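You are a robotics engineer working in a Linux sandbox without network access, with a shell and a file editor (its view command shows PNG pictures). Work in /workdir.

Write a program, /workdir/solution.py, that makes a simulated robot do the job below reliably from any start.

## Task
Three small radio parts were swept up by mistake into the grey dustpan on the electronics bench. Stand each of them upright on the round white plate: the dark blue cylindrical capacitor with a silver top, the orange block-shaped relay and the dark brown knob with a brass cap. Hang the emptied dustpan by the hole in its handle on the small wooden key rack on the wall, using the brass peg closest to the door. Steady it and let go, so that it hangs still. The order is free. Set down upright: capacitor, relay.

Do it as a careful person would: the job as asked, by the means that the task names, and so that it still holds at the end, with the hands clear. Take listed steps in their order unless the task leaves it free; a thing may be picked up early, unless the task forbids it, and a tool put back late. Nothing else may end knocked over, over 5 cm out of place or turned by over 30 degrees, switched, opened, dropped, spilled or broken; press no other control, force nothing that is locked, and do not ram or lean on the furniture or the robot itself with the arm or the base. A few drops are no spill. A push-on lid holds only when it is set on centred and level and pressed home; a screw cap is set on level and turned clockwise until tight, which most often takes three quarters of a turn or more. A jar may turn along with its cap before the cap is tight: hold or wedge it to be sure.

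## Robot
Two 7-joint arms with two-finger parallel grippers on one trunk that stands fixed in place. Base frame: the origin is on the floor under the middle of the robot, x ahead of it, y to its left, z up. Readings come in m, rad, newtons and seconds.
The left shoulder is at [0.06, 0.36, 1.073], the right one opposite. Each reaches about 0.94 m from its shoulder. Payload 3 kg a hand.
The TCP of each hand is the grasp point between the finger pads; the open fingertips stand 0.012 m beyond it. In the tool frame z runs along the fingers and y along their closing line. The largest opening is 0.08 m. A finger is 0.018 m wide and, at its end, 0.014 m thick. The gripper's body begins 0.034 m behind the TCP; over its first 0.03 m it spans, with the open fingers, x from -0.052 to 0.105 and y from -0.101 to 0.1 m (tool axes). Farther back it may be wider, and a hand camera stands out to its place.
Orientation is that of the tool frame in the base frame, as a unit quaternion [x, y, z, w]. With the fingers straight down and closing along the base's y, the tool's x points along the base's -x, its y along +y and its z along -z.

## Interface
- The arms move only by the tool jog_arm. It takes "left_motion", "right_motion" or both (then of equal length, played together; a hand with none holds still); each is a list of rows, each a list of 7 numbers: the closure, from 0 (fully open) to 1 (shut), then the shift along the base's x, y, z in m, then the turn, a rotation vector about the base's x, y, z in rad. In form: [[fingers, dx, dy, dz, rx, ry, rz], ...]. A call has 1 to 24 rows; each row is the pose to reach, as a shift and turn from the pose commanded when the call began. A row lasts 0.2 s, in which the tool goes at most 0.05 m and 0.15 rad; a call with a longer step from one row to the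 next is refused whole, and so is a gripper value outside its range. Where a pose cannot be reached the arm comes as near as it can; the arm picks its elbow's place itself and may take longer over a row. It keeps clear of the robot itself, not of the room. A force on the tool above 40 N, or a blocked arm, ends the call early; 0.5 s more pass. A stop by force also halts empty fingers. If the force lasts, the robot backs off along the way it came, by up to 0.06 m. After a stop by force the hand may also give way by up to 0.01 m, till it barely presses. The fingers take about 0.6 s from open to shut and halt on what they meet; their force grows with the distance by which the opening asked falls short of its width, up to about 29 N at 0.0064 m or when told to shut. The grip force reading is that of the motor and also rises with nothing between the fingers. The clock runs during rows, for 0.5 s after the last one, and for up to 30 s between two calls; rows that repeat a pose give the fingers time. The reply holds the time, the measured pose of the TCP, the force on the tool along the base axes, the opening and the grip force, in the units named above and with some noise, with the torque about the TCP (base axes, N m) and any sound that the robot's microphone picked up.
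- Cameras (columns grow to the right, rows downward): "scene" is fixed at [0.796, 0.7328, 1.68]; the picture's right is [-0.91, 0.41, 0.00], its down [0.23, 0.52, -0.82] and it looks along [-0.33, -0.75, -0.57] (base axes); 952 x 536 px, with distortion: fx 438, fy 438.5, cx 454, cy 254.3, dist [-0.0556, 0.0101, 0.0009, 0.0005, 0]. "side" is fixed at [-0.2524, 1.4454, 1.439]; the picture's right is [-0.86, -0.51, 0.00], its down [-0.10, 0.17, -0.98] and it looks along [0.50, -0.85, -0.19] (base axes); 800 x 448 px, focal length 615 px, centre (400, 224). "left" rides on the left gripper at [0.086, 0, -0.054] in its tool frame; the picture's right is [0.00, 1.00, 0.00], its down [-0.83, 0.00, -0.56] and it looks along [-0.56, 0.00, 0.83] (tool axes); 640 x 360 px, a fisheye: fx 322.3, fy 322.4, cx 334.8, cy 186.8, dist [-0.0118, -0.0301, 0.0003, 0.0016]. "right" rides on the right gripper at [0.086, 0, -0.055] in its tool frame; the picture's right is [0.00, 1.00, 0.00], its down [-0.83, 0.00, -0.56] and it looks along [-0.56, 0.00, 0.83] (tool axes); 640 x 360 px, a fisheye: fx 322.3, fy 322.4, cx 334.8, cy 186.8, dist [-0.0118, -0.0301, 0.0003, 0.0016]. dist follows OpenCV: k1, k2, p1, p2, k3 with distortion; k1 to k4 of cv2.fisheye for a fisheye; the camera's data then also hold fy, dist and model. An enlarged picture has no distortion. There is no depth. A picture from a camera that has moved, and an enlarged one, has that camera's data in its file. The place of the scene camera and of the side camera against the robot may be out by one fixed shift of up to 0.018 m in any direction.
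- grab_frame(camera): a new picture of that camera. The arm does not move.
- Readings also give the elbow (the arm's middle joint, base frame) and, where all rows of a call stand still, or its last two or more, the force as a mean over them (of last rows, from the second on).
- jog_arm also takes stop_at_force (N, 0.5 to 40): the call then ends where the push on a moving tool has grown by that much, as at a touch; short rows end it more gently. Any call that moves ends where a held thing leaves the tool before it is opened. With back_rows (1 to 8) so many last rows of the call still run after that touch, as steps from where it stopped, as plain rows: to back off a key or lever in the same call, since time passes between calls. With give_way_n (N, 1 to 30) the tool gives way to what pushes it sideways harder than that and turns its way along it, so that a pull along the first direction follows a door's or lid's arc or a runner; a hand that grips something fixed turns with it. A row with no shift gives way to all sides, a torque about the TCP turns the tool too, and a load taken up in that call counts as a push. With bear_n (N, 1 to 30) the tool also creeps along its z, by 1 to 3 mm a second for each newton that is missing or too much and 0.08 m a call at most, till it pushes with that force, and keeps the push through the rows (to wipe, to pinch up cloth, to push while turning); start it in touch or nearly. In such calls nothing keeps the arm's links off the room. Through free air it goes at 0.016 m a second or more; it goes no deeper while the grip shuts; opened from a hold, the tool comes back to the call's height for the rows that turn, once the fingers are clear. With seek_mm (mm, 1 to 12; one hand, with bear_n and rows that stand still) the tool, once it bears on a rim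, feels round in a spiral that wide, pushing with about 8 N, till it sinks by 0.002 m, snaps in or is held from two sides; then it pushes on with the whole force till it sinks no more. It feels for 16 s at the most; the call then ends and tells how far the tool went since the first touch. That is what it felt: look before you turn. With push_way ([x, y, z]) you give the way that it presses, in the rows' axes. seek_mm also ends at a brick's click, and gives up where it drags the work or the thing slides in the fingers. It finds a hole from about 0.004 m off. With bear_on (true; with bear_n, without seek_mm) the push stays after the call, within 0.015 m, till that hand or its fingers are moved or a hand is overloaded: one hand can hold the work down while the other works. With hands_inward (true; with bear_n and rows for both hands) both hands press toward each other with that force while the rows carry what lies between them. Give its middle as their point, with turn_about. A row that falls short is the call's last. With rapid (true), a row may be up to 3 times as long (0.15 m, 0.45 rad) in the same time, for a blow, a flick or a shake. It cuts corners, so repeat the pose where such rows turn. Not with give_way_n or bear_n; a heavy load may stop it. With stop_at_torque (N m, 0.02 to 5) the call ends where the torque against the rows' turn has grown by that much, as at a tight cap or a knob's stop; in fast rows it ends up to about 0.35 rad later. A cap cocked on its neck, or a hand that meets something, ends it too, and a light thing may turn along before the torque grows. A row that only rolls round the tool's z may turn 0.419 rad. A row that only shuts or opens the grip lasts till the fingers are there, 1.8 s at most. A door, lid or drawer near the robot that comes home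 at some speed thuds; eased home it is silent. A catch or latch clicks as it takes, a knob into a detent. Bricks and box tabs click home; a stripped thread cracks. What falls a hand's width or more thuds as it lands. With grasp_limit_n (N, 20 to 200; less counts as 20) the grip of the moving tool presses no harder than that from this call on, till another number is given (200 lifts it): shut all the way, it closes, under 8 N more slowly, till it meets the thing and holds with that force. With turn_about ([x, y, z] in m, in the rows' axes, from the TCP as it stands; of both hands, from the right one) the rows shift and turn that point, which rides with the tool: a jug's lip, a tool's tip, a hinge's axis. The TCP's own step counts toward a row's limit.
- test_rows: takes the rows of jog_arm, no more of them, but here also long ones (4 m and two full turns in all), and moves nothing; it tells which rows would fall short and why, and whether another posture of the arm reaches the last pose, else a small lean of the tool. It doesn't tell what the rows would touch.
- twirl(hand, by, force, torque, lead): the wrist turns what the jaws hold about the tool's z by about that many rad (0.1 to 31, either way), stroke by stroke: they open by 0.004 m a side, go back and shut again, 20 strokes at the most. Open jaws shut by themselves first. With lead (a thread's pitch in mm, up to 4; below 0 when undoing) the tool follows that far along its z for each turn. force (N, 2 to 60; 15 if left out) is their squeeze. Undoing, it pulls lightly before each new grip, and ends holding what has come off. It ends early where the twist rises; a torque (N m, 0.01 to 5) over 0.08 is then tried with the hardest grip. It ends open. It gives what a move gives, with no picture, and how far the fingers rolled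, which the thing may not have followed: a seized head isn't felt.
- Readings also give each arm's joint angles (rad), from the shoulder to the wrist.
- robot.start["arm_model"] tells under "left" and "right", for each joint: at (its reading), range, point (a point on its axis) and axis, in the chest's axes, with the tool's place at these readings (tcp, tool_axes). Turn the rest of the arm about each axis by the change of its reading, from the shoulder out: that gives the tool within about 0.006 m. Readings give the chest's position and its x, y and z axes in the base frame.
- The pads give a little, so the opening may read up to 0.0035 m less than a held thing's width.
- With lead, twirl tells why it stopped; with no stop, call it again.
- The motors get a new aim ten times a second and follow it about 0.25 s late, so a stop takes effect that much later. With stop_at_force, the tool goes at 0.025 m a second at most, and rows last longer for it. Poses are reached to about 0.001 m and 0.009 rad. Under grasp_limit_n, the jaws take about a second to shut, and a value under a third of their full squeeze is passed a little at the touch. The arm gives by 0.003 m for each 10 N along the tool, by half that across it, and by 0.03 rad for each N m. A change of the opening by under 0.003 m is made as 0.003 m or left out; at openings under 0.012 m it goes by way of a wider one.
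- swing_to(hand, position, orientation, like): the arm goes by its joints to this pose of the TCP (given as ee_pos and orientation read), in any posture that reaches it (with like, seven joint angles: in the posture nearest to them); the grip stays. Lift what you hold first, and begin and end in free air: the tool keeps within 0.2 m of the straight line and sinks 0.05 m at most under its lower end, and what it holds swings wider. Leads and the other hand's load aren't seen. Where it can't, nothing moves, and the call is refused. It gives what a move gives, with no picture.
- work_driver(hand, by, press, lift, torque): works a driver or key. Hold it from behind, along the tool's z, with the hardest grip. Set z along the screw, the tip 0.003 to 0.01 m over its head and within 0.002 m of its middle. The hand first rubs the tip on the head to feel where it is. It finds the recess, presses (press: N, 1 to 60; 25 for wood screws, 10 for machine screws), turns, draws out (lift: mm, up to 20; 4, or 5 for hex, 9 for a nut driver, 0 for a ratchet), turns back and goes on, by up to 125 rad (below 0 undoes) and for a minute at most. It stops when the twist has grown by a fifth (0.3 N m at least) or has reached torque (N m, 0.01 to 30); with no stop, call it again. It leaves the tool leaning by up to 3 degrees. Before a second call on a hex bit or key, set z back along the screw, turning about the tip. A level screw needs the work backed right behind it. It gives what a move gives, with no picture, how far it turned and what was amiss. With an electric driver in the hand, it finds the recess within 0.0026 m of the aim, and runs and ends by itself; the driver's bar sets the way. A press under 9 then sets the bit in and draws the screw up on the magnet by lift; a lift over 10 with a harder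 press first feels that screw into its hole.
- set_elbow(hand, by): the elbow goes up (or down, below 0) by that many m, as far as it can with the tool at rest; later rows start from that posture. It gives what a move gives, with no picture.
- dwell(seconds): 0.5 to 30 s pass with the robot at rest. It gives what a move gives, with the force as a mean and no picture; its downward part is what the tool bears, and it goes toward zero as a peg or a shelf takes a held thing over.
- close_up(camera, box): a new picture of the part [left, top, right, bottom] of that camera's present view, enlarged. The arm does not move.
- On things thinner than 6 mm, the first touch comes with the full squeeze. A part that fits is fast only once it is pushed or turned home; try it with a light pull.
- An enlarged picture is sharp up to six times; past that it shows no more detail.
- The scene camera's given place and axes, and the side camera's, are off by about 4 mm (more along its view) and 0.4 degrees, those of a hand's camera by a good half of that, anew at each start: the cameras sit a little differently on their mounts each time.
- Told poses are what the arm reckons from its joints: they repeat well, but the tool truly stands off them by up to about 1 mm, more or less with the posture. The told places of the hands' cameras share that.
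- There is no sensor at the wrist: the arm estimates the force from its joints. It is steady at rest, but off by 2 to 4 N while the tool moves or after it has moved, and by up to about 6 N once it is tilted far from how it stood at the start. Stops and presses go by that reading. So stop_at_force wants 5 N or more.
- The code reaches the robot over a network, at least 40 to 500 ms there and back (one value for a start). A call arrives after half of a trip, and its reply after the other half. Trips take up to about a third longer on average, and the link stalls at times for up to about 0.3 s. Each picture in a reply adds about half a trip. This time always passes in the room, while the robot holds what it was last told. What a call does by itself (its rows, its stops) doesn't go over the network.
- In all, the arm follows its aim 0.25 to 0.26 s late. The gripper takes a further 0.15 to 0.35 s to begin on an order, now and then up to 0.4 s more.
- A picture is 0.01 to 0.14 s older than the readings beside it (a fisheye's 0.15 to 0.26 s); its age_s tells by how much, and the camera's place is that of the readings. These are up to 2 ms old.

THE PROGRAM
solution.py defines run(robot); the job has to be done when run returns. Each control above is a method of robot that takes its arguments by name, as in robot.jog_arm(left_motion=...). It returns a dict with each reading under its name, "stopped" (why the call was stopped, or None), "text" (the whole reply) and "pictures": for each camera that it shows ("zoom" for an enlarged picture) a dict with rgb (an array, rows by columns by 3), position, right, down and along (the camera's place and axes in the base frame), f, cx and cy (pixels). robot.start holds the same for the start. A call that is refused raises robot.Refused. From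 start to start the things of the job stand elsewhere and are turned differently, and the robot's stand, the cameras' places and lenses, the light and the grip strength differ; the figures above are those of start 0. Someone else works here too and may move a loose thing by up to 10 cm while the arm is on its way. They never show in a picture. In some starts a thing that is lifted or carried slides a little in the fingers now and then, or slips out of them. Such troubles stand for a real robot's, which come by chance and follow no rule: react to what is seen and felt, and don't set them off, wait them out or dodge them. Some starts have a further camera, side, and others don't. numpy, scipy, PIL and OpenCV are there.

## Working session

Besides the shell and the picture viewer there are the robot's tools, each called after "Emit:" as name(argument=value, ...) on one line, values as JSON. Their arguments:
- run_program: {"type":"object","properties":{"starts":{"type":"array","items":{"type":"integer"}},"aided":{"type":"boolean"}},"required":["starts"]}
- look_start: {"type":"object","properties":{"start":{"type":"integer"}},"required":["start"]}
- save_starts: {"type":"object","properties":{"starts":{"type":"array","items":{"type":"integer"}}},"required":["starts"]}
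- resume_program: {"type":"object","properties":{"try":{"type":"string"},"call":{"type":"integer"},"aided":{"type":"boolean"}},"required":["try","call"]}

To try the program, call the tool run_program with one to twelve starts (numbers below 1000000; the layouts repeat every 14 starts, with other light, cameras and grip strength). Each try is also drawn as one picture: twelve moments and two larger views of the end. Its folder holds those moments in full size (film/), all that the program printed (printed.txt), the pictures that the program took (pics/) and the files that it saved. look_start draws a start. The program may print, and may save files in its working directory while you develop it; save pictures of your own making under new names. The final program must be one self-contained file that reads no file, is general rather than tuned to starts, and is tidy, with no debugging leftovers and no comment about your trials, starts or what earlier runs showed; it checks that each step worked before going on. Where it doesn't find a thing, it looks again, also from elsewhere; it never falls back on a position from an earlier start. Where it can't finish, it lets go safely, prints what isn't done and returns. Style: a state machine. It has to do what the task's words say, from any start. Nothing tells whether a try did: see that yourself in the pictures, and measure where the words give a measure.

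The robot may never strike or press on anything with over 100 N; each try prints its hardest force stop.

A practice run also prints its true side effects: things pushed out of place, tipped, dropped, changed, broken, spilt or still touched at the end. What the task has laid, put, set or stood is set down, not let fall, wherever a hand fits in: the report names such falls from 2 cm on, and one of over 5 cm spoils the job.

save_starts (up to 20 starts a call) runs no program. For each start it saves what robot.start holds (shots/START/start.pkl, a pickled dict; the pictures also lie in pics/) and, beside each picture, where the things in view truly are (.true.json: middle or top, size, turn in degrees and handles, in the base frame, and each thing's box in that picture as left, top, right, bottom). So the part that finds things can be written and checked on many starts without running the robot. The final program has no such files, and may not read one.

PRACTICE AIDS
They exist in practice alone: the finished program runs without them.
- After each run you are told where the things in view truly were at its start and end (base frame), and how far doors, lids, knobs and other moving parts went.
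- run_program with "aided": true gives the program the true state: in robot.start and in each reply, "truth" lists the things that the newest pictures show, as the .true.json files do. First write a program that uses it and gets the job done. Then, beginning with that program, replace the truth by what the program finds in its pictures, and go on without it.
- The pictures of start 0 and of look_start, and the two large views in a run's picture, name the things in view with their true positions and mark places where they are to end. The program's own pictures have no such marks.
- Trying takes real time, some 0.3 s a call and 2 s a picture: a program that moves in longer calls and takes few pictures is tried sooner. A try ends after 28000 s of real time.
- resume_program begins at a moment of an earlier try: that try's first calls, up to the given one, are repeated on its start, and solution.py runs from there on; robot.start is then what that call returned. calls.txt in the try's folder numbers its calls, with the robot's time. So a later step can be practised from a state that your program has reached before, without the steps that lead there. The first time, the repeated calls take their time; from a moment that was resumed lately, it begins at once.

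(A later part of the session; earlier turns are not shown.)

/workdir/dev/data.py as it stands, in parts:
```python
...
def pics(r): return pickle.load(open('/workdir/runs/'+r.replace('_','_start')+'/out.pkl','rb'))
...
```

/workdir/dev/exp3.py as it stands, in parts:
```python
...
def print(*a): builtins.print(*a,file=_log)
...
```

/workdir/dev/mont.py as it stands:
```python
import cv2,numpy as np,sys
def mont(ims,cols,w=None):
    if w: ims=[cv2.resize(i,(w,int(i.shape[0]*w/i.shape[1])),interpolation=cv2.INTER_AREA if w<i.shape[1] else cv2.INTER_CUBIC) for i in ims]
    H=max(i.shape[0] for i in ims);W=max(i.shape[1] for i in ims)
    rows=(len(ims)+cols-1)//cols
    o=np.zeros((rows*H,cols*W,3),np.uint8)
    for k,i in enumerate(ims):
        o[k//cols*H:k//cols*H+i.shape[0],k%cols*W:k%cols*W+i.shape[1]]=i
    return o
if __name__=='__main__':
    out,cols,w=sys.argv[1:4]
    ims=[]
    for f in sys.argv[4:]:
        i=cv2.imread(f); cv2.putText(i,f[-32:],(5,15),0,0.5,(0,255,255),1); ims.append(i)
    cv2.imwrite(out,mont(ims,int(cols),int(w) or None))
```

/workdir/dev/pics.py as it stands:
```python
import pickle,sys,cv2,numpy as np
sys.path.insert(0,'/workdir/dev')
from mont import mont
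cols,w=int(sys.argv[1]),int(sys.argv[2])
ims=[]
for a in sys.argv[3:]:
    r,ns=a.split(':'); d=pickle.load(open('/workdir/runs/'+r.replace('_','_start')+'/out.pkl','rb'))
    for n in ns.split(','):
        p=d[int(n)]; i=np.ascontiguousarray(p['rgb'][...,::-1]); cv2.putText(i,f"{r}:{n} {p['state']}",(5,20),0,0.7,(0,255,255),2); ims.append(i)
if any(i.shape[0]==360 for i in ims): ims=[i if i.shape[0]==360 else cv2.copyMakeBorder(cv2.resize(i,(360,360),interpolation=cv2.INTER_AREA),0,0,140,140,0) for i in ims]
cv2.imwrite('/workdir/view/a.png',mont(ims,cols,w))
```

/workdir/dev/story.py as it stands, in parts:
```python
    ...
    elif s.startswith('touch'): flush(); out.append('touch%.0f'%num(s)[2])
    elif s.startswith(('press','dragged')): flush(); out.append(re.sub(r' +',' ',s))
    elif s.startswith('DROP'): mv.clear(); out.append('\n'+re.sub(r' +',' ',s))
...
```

Emit:
run_program(starts=[0,4,21,24], aided=true)

```text
start 0: the program ran to its end; ended at 1365 s after 522 calls; force stops 0; side effects: none; picture: runs/016_start0/film.png
truly, at the start (base frame, m): capacitor middle [0.516, 0.262, 0.876], turned 135.0 degrees; side plate middle [0.668, 0.025, 0.87], turned 37.0 degrees; relay middle [0.6, 0.345, 0.876], turned 135.0 degrees; spare knob middle [0.544, 0.318, 0.872], turned 135.0 degrees; dustpan middle [0.518, 0.263, 0.892], turned 45.0 degrees; right key peg top [0.675, -0.264, 1.333], turned -135.0 degrees
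truly, at the end (base frame, m): capacitor middle [0.707, 0.014, 0.879], turned -120.0 degrees; side plate middle [0.668, 0.025, 0.87], turned 37.0 degrees; relay middle [0.641, 0.052, 0.877], turned 45.0 degrees; spare knob middle [0.648, -0.011, 0.874], turned 22.0 degrees; dustpan middle [0.669, -0.258, 1.17], turned 132.0 degrees; right key peg top [0.675, -0.264, 1.333], turned -135.0 degrees; supply switch middle [0.763, 0.276, 0.893], turned to -0.0 degrees (shut 0.0, open 50.0); test fan rotor middle [0.826, 0.234, 1.041], turned to -0.0 degrees (shut 0.0, open 360.0); supply voltage dial middle [0.815, 0.323, 0.915], turned to 0.0 degrees (shut 0.0, open 120.0)
truly, parts that move: test fan rotor turns from 0 (shut) to 360 (open) degrees: -0 at the start, -0 to -0 on the way, -0 at the end; supply switch turns from 0 (shut) to 50 (open) degrees: -0 at the start, -0 to -0 on the way, -0 at the end; supply voltage dial turns from 0 (shut) to 120 (open) degrees: 0 at the start, 0 to 0 on the way, 0 at the end; oscilloscope switch turns from 0 (shut) to 50 (open) degrees: -0 at the start, -0 to -0 on the way, -0 at the end; oscilloscope gain dial turns from 0 (shut) to 120 (open) degrees: 0 at the start, 0 to 0 on the way, 0 at the end; oscilloscope source dial turns from 0 (shut) to 90 (open) degrees: 0 at the start, 0 to 0 on the way, 0 at the end
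inspect: the knob isn't where it seemed to be
inspect: the capacitor isn't where it seemed to be
drag: there is no way to get at the capacitor
drag: there is no way to get at the capacitor
Done.

start 4: the program ran to its end; ended at 1367 s after 504 calls; force stops 0; side effects: radioknob was dropped, not set down; spare knob was let fall 5 cm into its place; picture: runs/016_start4/film.png
truly, at the start (base frame, m): capacitor middle [0.55, -0.08, 0.876], turned 90.0 degrees; side plate middle [0.499, -0.339, 0.87], turned -99.0 degrees; relay middle [0.669, -0.08, 0.876], turned 90.0 degrees; spare knob middle [0.61, -0.06, 0.872], turned 90.0 degrees; dustpan middle [0.552, -0.08, 0.892], turned 0.0 degrees; right key peg top [0.29, -0.564, 1.333], turned -180.0 degrees
truly, at the end (base frame, m): capacitor middle [0.796, -0.085, 0.873], turned -117.0 degrees; side plate middle [0.499, -0.339, 0.87], turned -99.0 degrees; relay middle [0.462, -0.32, 0.877], turned 1.0 degrees; spare knob middle [0.479, -0.374, 0.874], turned -141.0 degrees; dustpan middle [0.535, -0.081, 0.892], turned -2.0 degrees; right key peg top [0.29, -0.564, 1.333], turned -180.0 degrees; supply switch middle [0.735, -0.244, 0.893], turned to -0.0 degrees (shut 0.0, open 50.0); test fan rotor middle [0.75, -0.318, 1.041], turned to -0.0 degrees (shut 0.0, open 360.0); supply voltage dial middle [0.805, -0.248, 0.915], turned to 0.0 degrees (shut 0.0, open 120.0); bench power supply middle [0.745, -0.357, 0.974], turned -180.0 degrees
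truly, parts that move: test fan rotor turns from 0 (shut) to 360 (open) degrees: -0 at the start, -0 to -0 on the way, -0 at the end; supply switch turns from 0 (shut) to 50 (open) degrees: -0 at the start, -0 to -0 on the way, -0 at the end; supply voltage dial turns from 0 (shut) to 120 (open) degrees: 0 at the start, 0 to 0 on the way, 0 at the end; oscilloscope switch turns from 0 (shut) to 50 (open) degrees: -0 at the start, -0 to -0 on the way, -0 at the end; oscilloscope gain dial turns from 0 (shut) to 120 (open) degrees: 0 at the start, 0 to 0 on the way, 0 at the end; oscilloscope source dial turns from 0 (shut) to 90 (open) degrees: 0 at the start, 0 to 0 on the way, 0 at the end; electronics bench right cable door turns from 0 (shut) to 100 (open) degrees: 0 at the start, 0 to 0 on the way, 0 at the end
inspect: the right hand has no free way
inspect: the right hand has no free way
inspect: the right hand has no free way
inspect: the right hand has no free way
aim: the right hand fell short of its goal
aim: the right hand fell short of its goal
aim: the right hand fell short of its goal
aim: the right hand fell short of its goal
aim: the right hand fell short of its goal
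carry_pan: the right hand has no free way
carry_pan: the right hand has no free way
carry_pan: the right hand has no free way
carry_pan: the right hand has no free way
carry_pan: the right hand has no free way
carry_pan: the right hand has no free way
carry_pan: the right hand has no free way
carry_pan: the right hand has no free way
carry_pan: the right hand has no free way
carry_pan: the right hand has no free way
carry_pan: the right hand has no free way
carry_pan: the right hand has no free way
Not done: the capacitor doesn't stand on the plate; the dustpan doesn't hang on its peg

start 21: the program ran to its end; ended at 1457 s after 663 calls; force stops 0; side effects: capacitor was let fall 4 cm into its place; picture: runs/016_start21/film.png
truly, at the start (base frame, m): capacitor middle [0.445, 0.262, 0.876], turned 135.0 degrees; side plate middle [0.576, 0.028, 0.87], turned -45.0 degrees; relay middle [0.529, 0.345, 0.876], turned 135.0 degrees; spare knob middle [0.474, 0.318, 0.872], turned 135.0 degrees; dustpan middle [0.447, 0.263, 0.892], turned 45.0 degrees; right key peg top [0.604, -0.264, 1.333], turned -135.0 degrees
truly, at the end (base frame, m): capacitor middle [0.554, -0.008, 0.879], turned -95.0 degrees; side plate middle [0.577, 0.027, 0.87], turned -51.0 degrees; relay middle [0.55, 0.06, 0.877], turned -79.0 degrees; spare knob middle [0.614, 0.017, 0.874], turned -41.0 degrees; dustpan middle [0.6, -0.258, 1.17], turned 132.0 degrees; right key peg top [0.604, -0.264, 1.333], turned -135.0 degrees; supply switch middle [0.692, 0.277, 0.893], turned to -0.0 degrees (shut 0.0, open 50.0); test fan rotor middle [0.756, 0.234, 1.041], turned to -0.0 degrees (shut 0.0, open 360.0); supply voltage dial middle [0.745, 0.323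, 0.915], turned to 0.0 degrees (shut 0.0, open 120.0)
truly, parts that move: test fan rotor turns from 0 (shut) to 360 (open) degrees: -0 at the start, -0 to -0 on the way, -0 at the end; supply switch turns from 0 (shut) to 50 (open) degrees: -0 at the start, -0 to -0 on the way, -0 at the end; supply voltage dial turns from 0 (shut) to 120 (open) degrees: 0 at the start, 0 to 0 on the way, 0 at the end; oscilloscope switch turns from 0 (shut) to 50 (open) degrees: -0 at the start, -0 to -0 on the way, -0 at the end; oscilloscope gain dial turns from 0 (shut) to 120 (open) degrees: 0 at the start, 0 to 0 on the way, 0 at the end; oscilloscope source dial turns from 0 (shut) to 90 (open) degrees: 0 at the start, 0 to 0 on the way, 0 at the end; electronics bench right cable door turns from 0 (shut) to 100 (open) degrees: 0 at the start, 0 to 0 on the way, 0 at the end
pick: the fingers met something beside the relay
pick: the fingers missed the knob
carry: the left hand was stopped: stopped in row 7 (left hand): the held thing left the tool; the commanded pose is now the measured one
carry: the left hand was stopped: stopped in row 19 (left hand): the held thing left the tool; the commanded pose is now the measured one
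inspect: the knob isn't where it seemed to be
drag: there is no way to get at the knob
carry: the left hand was stopped: stopped in row 8 (left hand): the held thing left the tool; the commanded pose is now the measured one
carry: the left hand was stopped: stopped in row 11 (left hand): the held thing left the tool; the commanded pose is now the measured one
pick: the left hand was stopped: stopped in row 6 (left hand): the held thing left the tool; the commanded pose is now the measured one
drag: there is no way to get at the knob
survey: the plate or the dustpan isn't to be seen
Done.

start 24: the program ran to its end; ended at 1266 s after 541 calls; force stops 0; side effects: none; picture: runs/016_start24/film.png
truly, at the start (base frame, m): capacitor middle [0.445, 0.262, 0.876], turned 135.0 degrees; side plate middle [0.626, 0.006, 0.87], turned -27.0 degrees; relay middle [0.529, 0.345, 0.876], turned 135.0 degrees; spare knob middle [0.474, 0.318, 0.872], turned 135.0 degrees; dustpan middle [0.447, 0.263, 0.892], turned 45.0 degrees; right key peg top [0.604, -0.264, 1.333], turned -135.0 degrees
truly, at the end (base frame, m): capacitor middle [0.535, 0.312, 0.877], turned 153.0 degrees; side plate middle [0.626, 0.006, 0.87], turned -27.0 degrees; relay middle [0.6, 0.034, 0.877], turned 135.0 degrees; spare knob middle [0.606, -0.03, 0.874], turned -2.0 degrees; dustpan middle [0.448, 0.263, 0.892], turned 46.0 degrees; right key peg top [0.604, -0.264, 1.333], turned -135.0 degrees; supply switch middle [0.692, 0.276, 0.893], turned to -0.0 degrees (shut 0.0, open 50.0); test fan rotor middle [0.756, 0.234, 1.041], turned to -0.0 degrees (shut 0.0, open 360.0); supply voltage dial middle [0.745, 0.323, 0.915], turned to 0.0 degrees (shut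 0.0, open 120.0)
truly, parts that move: test fan rotor turns from 0 (shut) to 360 (open) degrees: -0 at the start, -0 to -0 on the way, -0 at the end; supply switch turns from 0 (shut) to 50 (open) degrees: -0 at the start, -0 to -0 on the way, -0 at the end; supply voltage dial turns from 0 (shut) to 120 (open) degrees: 0 at the start, 0 to 0 on the way, 0 at the end; oscilloscope switch turns from 0 (shut) to 50 (open) degrees: -0 at the start, -0 to -0 on the way, -0 at the end; oscilloscope gain dial turns from 0 (shut) to 120 (open) degrees: 0 at the start, 0 to 0 on the way, 0 at the end; oscilloscope source dial turns from 0 (shut) to 90 (open) degrees: 0 at the start, 0 to 0 on the way, 0 at the end; electronics bench right cable door turns from 0 (shut) to 100 (open) degrees: 0 at the start, 0 to 0 on the way, 0 at the end
carry: the left hand was stopped: stopped in row 15 (left hand): the held thing left the tool; the commanded pose is now the measured one
drag: there is no way to get at the capacitor
set_down: the capacitor didn't come to the ground in the fingers
carry: the left hand was stopped: stopped in row 3 (left hand): the held thing left the tool; the commanded pose is now the measured one
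pick: the left hand was stopped: stopped in row 6 (left hand): the held thing left the tool; the commanded pose is now the measured one
Not done: the capacitor doesn't stand on the plate; the dustpan doesn't hang on its peg
```

```bash
cd /workdir && sed -i "s/elif s.startswith(('press','dragged')): flush(); out.append(re.sub(r' +',' ',s))/elif s.startswith('dragged'): out.append('DRAG%.0fN'%num(s)[5])/" dev/story.py; for s in 0 4; do echo "=== $s"; python dev/story.py 016_$s | cut -c1-520; done
```

```text
=== 0
#7:rel(160,-1,14)t9,0.75,0.33 
  GRIP y-1 o46 l0 p2 w28 
DROP relay [ 0.075 -0.111 0.083 -2.152 0. ] rel>(110,-76,15)t180 #11:rel(111,-76,14)t180,0.85,0.17 #12:rel(110,-76,14)t175,0.86,0.24 
  GRIP y-53 o45 l0 p2 w27 rel>(257,57,11)t179 touch-1 #14:rel(257,57,11)t180,0.82,0.01 #15:rel(257,57,11)t180,0.84,0.26 
  GRIP y-118 o36 l-30 p2 w20 rel>(142,-1,20)t100 touch0 #17:rel(143,-3,17)t88,0.81,0.0 #18:rel(143,-2,17)t89,0.91,0.28 
  GRIP y-179 o37 l43 p2 w20 rel>(142,-1,19)t17 touch2 rel>(141,-1,15)t0 #20:rel(141,-3,14)t0,0.85,0.59 
  GRIP y-32 o36 l0 p2 w19 
DROP relay [ 0.081 -0.005 0.083 2.138 50. ] rel>(62,-12,15)t0 #24:rel(61,-13,14)t0,0.7,0.41 
  GRIP y-16 o27 l0 p3 w19 rel>(-19,-235,17)t0 touch0 #27:rel(-19,-235,17)t0,0.8,0.5 #28:kno(101,20,11)t0,0.98,0.23 
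  GRIP y-23 o41 l0 p2 w16 
DROP knob [ 0.088 -0.089 0.083 -33.413 0. ] kno>(83,-89,12)t0 #32:kno(83,-89,11)t0,0.96,0.24 
  GRIP y-90 o42 l0 p2 w16 
DROP knob [ 0.038 -0.178 0.083 7.396 50. ] kno>(59,-143,8)t0 #36:kno(-26,-237,16)t110,0.5,0.02 #37:kno(-22,-238,16)t110,0.37,0.02 #38:kno(-14,-235,13)t180,0.41,0.04 #39:kno(-11,-236,16)t110,0.33,0.0 !#39  where it seemed to be #42:kno(59,-143,8)t0,0.91,0.25 DRAG3N kno>(71,-163,8)t0 #45:kno(71,-164,8)t0,0.99,0.24 DRAG4N kno>(47,-164,8)t0 #48:kno(46,-164,8)t0,0.98,0.22 DRAG5N kno>(67,-175,8)t0 #51:kno(68,-176,8)t0,0.55,0.08 #52:kno(68,-176,8)t0,0.67,0.33 DRAG3N kno>(51,-157,8)t0 #55:kno(51,-158,8)t0,0.98,0.24 
  GRIP y-135 o33 l20 p3 w15 kno>(-59,-286,14)t0 touch-0 #58:kno(-59,-286,14)t0,0.95,0.25 #59:cap(40,0,16)t0,0.93,0.71 
  GRIP y0 o35 l0 p2 w20 
DROP capacitor [ 0.028 -0.1 0.045 -90. 0. ] cap>(15,-101,16)t0 dus>(35,-1,32)t0 #63:cap(15,-102,16)t0,0.84,0.58 DRAG6N cap>(22,-92,16)t1 #66:cap(22,-91,16)t0,0.92,0.74 
  GRIP y42 o26 l20 p3 w18 
DROP capacitor [ 0.033 -0.187 0.083 -12.772 50. ] cap>(-26,-210,16)t90 #70:cap(-26,-211,15)t90,0.65,0.44 
  GRIP y-85 o42 l20 p2 w25 cap>(134,-10,14)t90 touch1 cap>(136,-12,14)t90 dus>(39,-2,32)t0 #72:cap(136,-13,13)t90,0.9,0.03 #73:cap(136,-13,13)t90,0.74,0.69 
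  GRIP y-177 o35 l-30 p2 w18 cap>(134,-8,18)t9 touch0 cap>(136,-8,17)t0 #75:cap(136,-10,16)t0,1.0,0.9 
  GRIP y-26 o35 l0 p2 w19 
DROP capacitor [ 0.047 -0.163 0.083 -25.92 0. ] cap>(108,-144,10)t90 #79:cap(134,-194,9)t90,0.18,0.07 #80:cap(152,-198,9)t90,0.4,0.2 #81:cap(115,-147,12)t0,0.33,0.04 #82:cap(153,-200,9)t90,0.37,0.13 !#82  where it seemed to be #89:cap(136,-194,9)t90,0.25,0.16 #90:cap(152,-205,9)t90,0.3,0.05 #91:cap(153,-200,9)t90,0.34,0.14 #92:cap(109,-145,9)t90,0.57,0.2 !#92 o get at the capacitor #95:cap(109,-145,9)t90,0.89,0.4 !#95 o get at the capacitor w22 cap>(106,-148,10)t90 dus>(-219,-475,310)t78 #112:cap(107,-148,9)t90,0.9
  GRIP y-23 o43 l-20 p3 w18 cap>(258,-3,10)t91 touch0 #114:cap(258,-6,9)t90,0.91,0.05 #115:cap(259,-5,9)t90,0.85,0.79 
  GRIP y-179 o35 l-30 p2 w18 cap>(37,-2,14)t10 touch-0 cap>(40,-3,13)t0 #117:cap(39,-4,12)t0,0.95,0.57 
  GRIP y-22 o35 l0 p2 w19 cap>(1,-310,19)t0 touch0 #120:cap(1,-310,18)t0,0.95,0.74
=== 4
#7:rel(161,-1,14)t8,0.74,0.46 
  GRIP y-2 o46 l-20 p2 w28 
DROP relay [ 0.091 -0.055 0.083 -26.702 0. ] rel>(52,-34,13)t90 #11:rel(53,-34,13)t90,0.85,0.06 #12:rel(52,-34,13)t90,0.84,0.24 
  GRIP y-21 o44 l0 p3 w27 rel>(145,62,14)t90 touch2 #14:rel(146,61,13)t90,0.85,0.0 #15:rel(146,62,13)t90,0.69,0.0 #16:rel(146,62,14)t92,0.82,0.09 #17:rel(146,62,14)t91,0.77,0.4 
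  GRIP y-178 o44 l36 p2 w28 STOP call 71 stopped in row 10 (right hand): the force on the tool changed by as mu rel>(145,1,19)t24 touch0 rel>(142,-1,15)t0 #19:rel(143,-1,14)t0,0.94,0.45 
  GRIP y-61 o36 l0 p2 w20 
DROP relay [ 0.066 -0.125 0.083 -9.435 50. ] rel>(87,-184,10)t90 #23:rel(88,-185,10)t90,1.0,0.0 #24:rel(88,-184,10)t90,0.71,0.4 
  GRIP y23 o50 l-20 p2 w33 STOP call 112 stopped in row 10 (right hand): the force on the tool changed by as mu rel>(145,31,14)t90 touch1 #26:rel(145,31,13)t90,0.93,0.0 #27:rel(145,31,13)t90,0.91,0.0 #28:rel(145,31,13)t90,0.9,0.09 #29:rel(145,31,13)t90,0.87,0.56 
  GRIP y7 o44 l-12 p2 w27 rel>(144,1,19)t28 touch0 rel>(137,-4,15)t0 #31:rel(138,-4,14)t0,0.93,0.4 
  GRIP y-61 o36 l0 p2 w20 STOP call 155 stopped in row 10 (right hand): the force on the tool changed by as mu rel>(-47,-239,17)t1 touch-0 #34:rel(-46,-239,17)t0,0.8,0.51 #35:kno(102,20,11)t0,0.97,0.22 
  GRIP y-23 o41 l0 p2 w16 
DROP knob [ 0.083 -0.015 0.083 -28.11 0. ] kno>(77,-25,12)t0 #39:kno(77,-25,11)t0,0.95,0.21 
  GRIP y-23 o41 l0 p2 w16 
DROP knob [-0.01 -0.258 0.083 0.172 50. ] kno>(-9,-290,14)t0 #43:kno(-9,-289,14)t0,0.96,0.25 
  GRIP y-23 o41 l0 p2 w16 kno>(-30,-293,14)t0 touch0 #46:kno(-30,-293,14)t0,0.96,0.26 #47:cap(42,0,16)t0,0.87,0.61 
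  GRIP y0 o35 l0 p2 w20 
DROP capacitor [ 0.028 -0.1 0.045 -90. 0. ] cap>(15,-102,16)t0 dus>(37,-1,32)t0 #51:cap(15,-102,16)t0,0.76,0.53 STOP call 243 stopped in row 10 (right hand): the force on the tool changed by as mu DRAG6N cap>(31,-86,16)t1 #54:cap(32,-86,16)t0,0.91,0.68 
  GRIP y43 o26 l20 p3 w18 
DROP capacitor [ 0.02 -0.206 0.083 -30.233 0. ] cap>(33,-221,16)t90 #58:cap(34,-221,15)t90,0.93,0.42 
  GRIP y60 o32 l-20 p2 w25 STOP call 288 stopped in row 10 (right hand): the force on the tool changed by as mu cap>(140,26,14)t90 touch1 #60:cap(139,26,13)t90,0.93,0.37 
  GRIP y-270 o35 l-30 p2 w18 dus>(29,-1,32)t0 cap>(138,-5,19)t10 touch2 cap>(137,-1,17)t0 #62:cap(138,-2,16)t0,0.97,0.86 
  GRIP y-25 o35 l0 p2 w20 
DROP capacitor [ -0.003 -0.246 0.083 -20.943 50. ] cap>(-13,-230,16)t90 #66:cap(-11,-230,15)t90,0.94,0.5 
  GRIP y-23 o42 l-20 p3 w25 cap>(130,-4,14)t90 touch1 #68:cap(133,-5,13)t90,0.99,0.88 
  GRIP y-270 o35 l50 p2 w18 STOP call 361 stopped in row 10 (right hand): the force on the tool changed by as mu dus>(22,-1,32)t0 cap>(268,0,14)t10 touch-0 #70:cap(266,1,12)t0,0.95,0.82 STOP call 370 stopped in row 11 (right hand): the force on the tool changed by as mu DRAG5N cap>(287,-4,13)t0 #73:cap(157,-257,9)t90,0.52,0.05 !#73 t hand has no free way #76:cap(158,-257,9)t90,0.55,0.12 !#76 t hand has no free way #82:cap(152,-207,9)t90,0.42,0.0 !#82 t hand has no free way #85:cap(142,-201,9)t90,0.3,0.02 #86:cap(15
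```

```bash
cd /workdir && for s in 21 24; do echo "=== $s"; python dev/story.py 016_$s | cut -c1-480; done
```

```text
=== 21
#7:rel(161,-2,14)t0,0.75,0.19 #8:rel(160,-0,17)t5,0.83,0.57 
  GRIP y0 o44 l0 p2 rel>(152,58,15)t0 #12:rel(154,56,14)t0,0.74,0.27 
  GRIP y2 o44 l0 p2 w28 
DROP relay [ 0.056 -0.131 0.083 -35.78 0. ] rel>(87,-187,14)t90 #16:rel(89,-187,14)t90,0.93,0.55 
  GRIP y22 o38 l-20 p3 w21 rel>(143,-30,21)t90 touch4 #18:rel(144,-32,17)t90,0.91,0.58 
  GRIP y-118 o36 l-30 p2 !#19 thing beside the relay #22:rel(144,-32,17)t90,0.94,0.68 
  GRIP y-119 o36 l-30 p2 w20 cap>(36,3,16)t0 kno>(96,22,12)t0 dus>(36,4,32)t0 rel>(145,-1,17)t10 touch1 #24:rel(146,-2,14)t0,0.89,0.47 
  GRIP y0 o36 l0 p2 w20 
DROP relay [ 0.022 -0.18 0.083 -3.219 50. ] rel>(-40,-206,16)t90 #28:rel(-38,-205,16)t90,0.95,0.03 #29:rel(-38,-206,17)t87,0.77,0.18 #30:rel(-38,-206,17)t86,0.64,0.15 #31:rel(-38,-206,17)t85,0.62,0.19 
  GRIP y-65 o39 l0 p2 w21 rel>(137,-28,14)t90 touch0 #33:rel(138,-28,13)t90,0.89,0.0 #34:rel(137,-28,15)t97,0.69,0.27 
  GRIP y-151 o44 l-30 p2 w28 rel>(136,-28,17)t10 touch0 #36:rel(138,-30,14)t0,0.77,0.01 #37:rel(137,-29,16)t2,0.82,0.56 
  GRIP y-2 o44 l0 p2 w28 rel>(-33,-216,17)t0 touch1 pla>(-32,-255,10)t0 #40:rel(-32,-214,17)t0,0.87,0.45 #41:kno(97,21,11)t0,0.97,0.21 
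  GRIP y-23 o41 l0 p2 w16 
DROP knob [ -0.004 -0.218 0.083 -28.912 50. ] kno>(25,-223,16)t111 #45:kno(26,-223,16)t110,0.69,0.32 
  GRIP y-4 o38 l0 p2 w4 kno>(5,-212,17)t111 !#46 ingers missed the knob #49:kno(7,-213,16)t110,0.87,0.18 #50:kno(6,-212,18)t111,0.74,0.29 
  GRIP y-138 o42 l20 p2 w15 pla>(-32,-259,10)t0 rel>(-30,-218,17)t0 kno>(88,-19,14)t111 !SLIP #54:kno(88,-20,14)t110,0.91,0.44 
  GRIP y-122 o42 l-30 p2 w16 kno>(148,-3,12)t0 !SLIP #58:kno(148,-5,11)t0,0.88,0.02 #59:kno(148,-3,14)t3,0.83,0.27 
  GRIP y-23 o42 l0 p2 w16 
DROP knob [ 0.05 -0.14 0.083 -10.844 50. ] kno>(44,-139,10)t111 #63:kno(-31,-212,16)t110,0.51,0.03 #64:kno(-27,-214,16)t110,0.42,0.01 #65:kno(-35,-221,16)t110,0.37,0.02 #66:kno(-26,-215,16)t110,0.36,0.01 !#66  where it seemed to be #69:kno(43,-139,10)t110,0.78,0.28 !#69 way to get at the knob #72:cap(37,2,16)t0,0.91,0.69 
  GRIP y-1 o35 l0 p2 w19 
DROP capacitor [ 0.028 -0.1 0.045 -90. 0. ] cap>(7,-97,16)t0 dus>(30,2,32)t0 #76:cap(8,-98,16)t0,0.74,0.48 DRAG6N cap>(23,-86,16)t0 #79:cap(24,-87,16)t0,0.92,0.66 
  GRIP y42 o26 l20 p3 w18 
DROP capacitor [ 0.069 -0.112 0.083 -18.756 0. ] cap>(57,-35,13)t90 #83:cap(59,-37,13)t90,0.98,0.44 
  GRIP y-250 o35 l-12 p2 w18 cap>(65,6,13)t90 !SLIP cap>(61,8,13)t90 #87:cap(62,6,13)t90,0.96,0.76 
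  GRIP y-110 o35 l-12 p2 w18 cap>(125,-13,17)t0 !SLIP #91:cap(126,-15,16)t0,0.99,0.78 
  GRIP y-25 o35 l0 p2 w19 
DROP capacitor [-0.025 -0.247 0.083 -8.209 50. ] cap>(-8,-311,16)t90 rel>(-28,-216,17)t0 #95:cap(-6,-312,15)t90,0.78,0.15 #96:cap(-6,-312,15)t90,0.66,0.57 
  GRIP y-57 o42 l-20 p2 w25 cap>(131,26,14)t90 touch1 #98:cap(134,25,13)t90,0.99,0.44 
  GRIP y-240 o35 l-30 p2 w18 dus>(24,-2,32)t0 cap>(131,-3,21)t170 touch3 cap>(127,-5,17)t180 #100:cap(129,-5,16)t180,0.97,0.41 
  GRIP y-48 o35 l-30 p2 w19 cap>(131,-3,19)t101 touch1 cap>(133,-5,14)t90 #102:cap(134,-6,13)t90,0.95,0.02 #103:cap(134,-6,13)t90,0.64,0.25 
  GRIP y-181 o35 l43 p2 w18 cap>(129,-32,19)t17 touch-0 cap>(123,-25,17)t0 #105:cap(124,-26,16)t0,1.0,0.9 
  GRIP y-25 o35 l0 p2 w19 cap>(117,-48,14)t90 !SLIP #109:cap(117,-49,13)t90,0.99,0.44 
  GRIP y-100 o35 l0 p2 w18 cap>(257,62,9)t90 touch-1 #111:cap(259,62,9)t90,0.83,0.23 
  GRIP y-211 o35 l-30 p2 w18 cap>(125,-7,18)t10 touch1 cap>(121,-8,17)t0 #113:cap(122,-10,16)t0,0.98,0.82 
  GRIP y-26 o35 l0 p2 w19 cap>(-73,-267,19)t1 touch-0 #116:cap(-71,-268,18)t0,0.92,0.68 #117:kno(44,-138,10)t110,0.63,0.09 #118:kno(44,-138,10)t110,0.72,0.32 !#118 way to get at the knob !#119 stpan isn't to be seen w22 STOP call 608 stopped in row 10 (right hand): the force on the tool changed by as mu dus>(-217,-477,310)t78 #136:kno(44,-140,10)t110,0.93,0.44 
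  GRIP y85 o42 l50 p2 w24 kno>(38,1,13)t29 touch-0 kno>(38,-2,8)t0 #138:kno(40,-3,8)t0,0.93,0.26 
  GRIP y-22 o41 l0 p2 w16 kno>(-13,-292,14)t0 touch0 #141:kno(-11,-292,14)t0,0.96,0.26
=== 24
#7:rel(160,-1,14)t0,0.8,0.21 
  GRIP y-2 o44 l0 p2 w28 
DROP relay [ 0.056 -0.163 0.083 -27.476 0. ] rel>(79,-186,11)t0 #11:rel(80,-187,11)t0,1.0,0.45 
  GRIP y13 o36 l0 p3 w20 
DROP relay [ 0.093 -0.08 0.083 -14.25 0. ] rel>(95,-83,15)t0 #15:rel(95,-83,14)t0,0.77,0.44 
  GRIP y-94 o44 l0 p2 w28 rel>(-11,-270,17)t1 touch2 #18:rel(-10,-269,17)t0,0.76,0.49 #19:kno(102,19,11)t0,0.97,0.22 
  GRIP y-23 o41 l0 p2 w16 
DROP knob [ 0.094 -0.071 0.083 -13.963 50. ] kno>(67,-96,12)t0 #23:kno(68,-97,11)t0,0.95,0.25 
  GRIP y-90 o42 l0 p2 w16 
DROP knob [ 0.082 -0.011 0.083 8.848 0. ] kno>(80,-11,12)t0 #27:kno(80,-12,11)t0,0.96,0.24 
  GRIP y-23 o41 l0 p2 w16 kno>(-52,-320,14)t0 touch0 #30:kno(-50,-320,14)t0,0.96,0.36 #31:cap(42,0,16)t0,0.92,0.65 
  GRIP y0 o35 l0 p2 w20 
DROP capacitor [ 0.028 -0.1 0.045 -90. 0. ] cap>(26,-96,16)t0 !SLIP #35:cap(27,-97,16)t0,0.81,0.57 DRAG4N cap>(42,-80,16)t0 #38:cap(44,-80,16)t0,0.95,0.71 
  GRIP y0 o26 l20 p3 w18 
DROP capacitor [ 0.07 -0.132 0.083 -16.46 50. ] cap>(50,-188,10)t90 #42:cap(51,-190,9)t90,0.95,0.21 
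  GRIP y5 o37 l0 p3 w30 cap>(143,30,14)t90 touch0 #44:cap(145,28,13)t90,0.98,0.01 #45:cap(144,29,14)t90,0.8,0.35 
  GRIP y8 o35 l-12 p2 w18 cap>(143,-1,20)t28 touch1 cap>(148,-1,17)t0 #47:cap(150,-2,16)t0,1.0,0.87 
  GRIP y-23 o35 l0 p2 w19 
DROP capacitor [ 0.034 -0.212 0.083 -28.041 0. ] cap>(86,-146,10)t90 #51:cap(87,-147,9)t90,0.91,0.75 !#51 o get at the capacitor #54:cap(87,-147,9)t90,0.83,0.75 DRAG4N cap>(73,-165,9)t90 #57:cap(73,-167,9)t90,0.7,0.15 #58:cap(73,-165,10)t86,0.72,0.65 
  GRIP y26 o34 l0 p3 w18 cap>(141,58,14)t90 touch0 #60:cap(141,57,13)t90,0.91,0.04 #61:cap(141,57,13)t90,0.93,0.5 
  GRIP y-151 o35 l-30 p2 w18 cap>(146,-1,20)t9 touch4 cap>(148,-1,17)t0 #63:cap(150,-2,16)t0,1.0,0.87 
  GRIP y-23 o35 l0 p2 w19 cap>(6,-343,19)t0 touch-1 #66:cap(7,-343,19)t180,0.93,0.28 
  GRIP y-68 o35 l-30 p2 w19 cap>(144,-1,19)t80 touch1 cap>(145,0,14)t90 dus>(46,-1,32)t0 #68:cap(146,-1,13)t90,1.0,0.87 
  GRIP y-116 o35 l-30 p2 w18 dus>(39,1,32)t0 cap>(103,-16,14)t90 touch2 !#69  ground in the fingers #72:cap(103,-18,13)t90,0.74,0.01 #73:cap(103,-18,13)t90,0.72,0.22 
  GRIP y9 o35 l-12 p2 w18 cap>(140,1,20)t28 touch1 cap>(147,1,17)t0 #75:cap(148,-1,16)t0,0.97,0.86 
  GRIP y-22 o35 l0 p2 w19 cap>(8,-343,19)t1 touch-1 #78:cap(8,-343,19)t180,0.9,0.29 
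  GRIP y-68 o35 l-30 p2 w20 cap>(141,1,19)t80 touch1 cap>(133,4,13)t90 dus>(46,0,32)t0 #80:cap(134,3,13)t90,0.88,0.79 
  GRIP y-90 o35 l-12 p2 w18 cap>(129,11,14)t90 !SLIP #84:cap(129,10,13)t90,0.99,0.89 
  GRIP y-268 o35 l50 p2 w18 cap>(146,-29,18)t10 touch0 #86:cap(146,-28,16)t0,1.0,0.88 
  GRIP y-22 o35 l0 p2 w19 cap>(7,-343,19)t0 touch-1 #89:cap(8,-343,19)t180,0.94,0.28 
  GRIP y-68 o35 l-30 p2 w19 cap>(147,2,19)t80 touch1 cap>(149,1,14)t90 dus>(52,-1,32)t0 #91:cap(150,1,13)t90,0.99,0.9 
  GRIP y-268 o35 l50 p2 w18 dus>(44,-1,32)t0 cap>(147,-29,19)t10 touch0 cap>(145,-27,17)t0 #93:cap(146,-28,16)t0,0.94,0.8 
  GRIP y-22 o35 l0 p2 w19 cap>(140,-28,17)t0 !SLIP
```

```bash
cd /workdir && python dev/pics.py 4 380 016_24:66,63 016_21:98,100; grep -n -A42 "STATE find_peg" runs/016_start4/log.txt | grep -v " pic " | cut -c1-150; grep -A26 "STATE find_peg" runs/012_start4/log.txt | grep "way right"; cd dev; python - <<'E'
from data import *
for r in ('016_4','012_4'):
    for p in [p for p in pics(r) if p['state'].split()[:1] in (['aim'],['thread'])][:4]: print(r,p['state'],p['joints'],p['tool'][0])
E
```

```text
864:STATE find_peg None 1072.0 178 call 432
865-   way left 0 2 4 1 0.025 [ 0.678 -0.821 -0.463  1.674 -0.414  2.191  0.099]
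866-   way right 0 2 40 2 0.025 [ 0.214 -0.922  0.342  2.508 -1.282  1.979 -1.525]
868-   rack [-0.079 -0.698  1.329] 0.97
869-   way right 0 1 4 1 0.012 [ 0.223 -1.058  0.139  2.726 -1.421  1.843 -1.467]
871-   way right 0 1 4 1 0.012 [ 0.226 -1.062  0.15   2.856 -1.376  1.828 -1.337]
873-   peg [ 0.1 -2.5  0. ] 0.88
874-STATE pick_pan None 1088.6 180 call 440
875-   way left 0 2 4 1 0.025 [ 0.677 -0.821 -0.463  1.674 -0.414  2.191  0.099]
876-   way right 0 2 4 3 0.02 [-0.127 -0.116  0.763  2.435  0.113  0.794  0.588]
877-   way right 0 27 4 1 0.012 [-0.112 -0.004  0.708  2.305  0.148  1.014  0.542]
879-   lift 0 pan again [0.055 0.254 0.    0.    0.    6.364] 0.92
880-   width 0.022 30.5
881-      moved dustpan [0.53, -0.081, 1.017] -2.0 30
882-STATE carry_pan None 1116.6 180 call 450
884-   held [-0.09   0.029 -0.103] [-45.712  -0.793  45.342] 0.7
885-   way right 0 2 4 1 0.015 [ 0.178 -0.474  0.868  2.267 -0.82   2.35  -1.068]
886-      moved dustpan [0.401, -0.126, 1.096] 30.0 55
887-      moved dustpan [0.264, -0.205, 1.185] 89.0 78
888-   way right 0 1 200 3 0.007 [ 0.339 -1.153  0.126  2.892 -1.389  1.931 -1.39 ]
889-      moved dustpan [0.267, -0.452, 1.192] 87.0 55
890-STATE aim None 1131.1 181 call 454
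892-   held [  0.773 -20.438  -0.554] [-47.985  -0.119  46.331] 0.68
893-      moved dustpan [0.264, -0.465, 1.192] 89.0 58
894-TROUBLE the right hand fell short of its goal
895-STATE back_off None 1134.5 182 call 456
896-      moved dustpan [0.264, -0.418, 1.2] 89.0 71
897-STATE aim None 1140.4 182 call 458
899-   held [-1.17   1.091 -0.159] [-49.356  -0.36   46.678] 0.68
900-      moved dustpan [0.263, -0.456, 1.194] 88.0 61
901-TROUBLE the right hand fell short of its goal
902-STATE back_off None 1143.6 182 call 460
903-      moved dustpan [0.262, -0.406, 1.203] 89.0 73
904-STATE aim None 1149.4 182 call 462
906-   held [ 0.023 -2.175 -0.115] [-49.995   0.013  48.284] 0.67
   way right 0 2 40 2 0.025 [ 0.06  -0.974  0.415  2.516 -1.227  1.864 -1.558]
   way right 0 1 4 1 0.012 [ 0.085 -1.08   0.207  2.729 -1.373  1.732 -1.484]
   way right 0 1 4 1 0.012 [ 0.095 -1.088  0.227  2.862 -1.334  1.721 -1.359]
   way right 0 2 4 3 0.02 [-0.393 -0.074  1.001  2.382  0.086  0.801  0.546]
   way right 0 27 4 3 0.012 [-0.357  0.074  0.94   2.245  0.064  1.028  0.548]
   way right 0 2 4 1 0.015 [ 0.054 -0.556  0.954  2.273 -0.798  2.287 -1.136]
   way right 0 1 4 2 0.012 [ 0.197 -1.176  0.206  2.892 -1.336  1.813 -1.417]
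016_4 aim None [ 0.332 -1.145  0.129  2.883 -1.375  1.93  -1.372] [ 0.265 -0.491  1.275]
016_4 aim None [ 0.223 -1.091  0.426  2.913 -1.354  1.923 -1.379] [ 0.263 -0.432  1.291]
016_4 aim None [ 0.23  -1.045  0.473  2.902 -1.358  1.981 -1.372] [ 0.261 -0.417  1.296]
016_4 aim None [ 0.264 -1.007  0.487  2.894 -1.37   2.033 -1.375] [ 0.262 -0.405  1.298]
012_4 aim None [ 0.187 -1.183  0.209  2.894 -1.333  1.798 -1.426] [ 0.265 -0.49   1.277]
012_4 aim None [ 0.182 -1.232  0.168  2.929 -1.377  1.777 -1.445] [ 0.259 -0.505  1.273]
012_4 aim None [ 0.136 -1.082  0.127  2.861 -1.412  1.738 -1.363] [ 0.291 -0.513  1.274]
012_4 thread None [ 0.136 -1.082  0.127  2.861 -1.412  1.738 -1.363] [ 0.291 -0.513  1.274]
```

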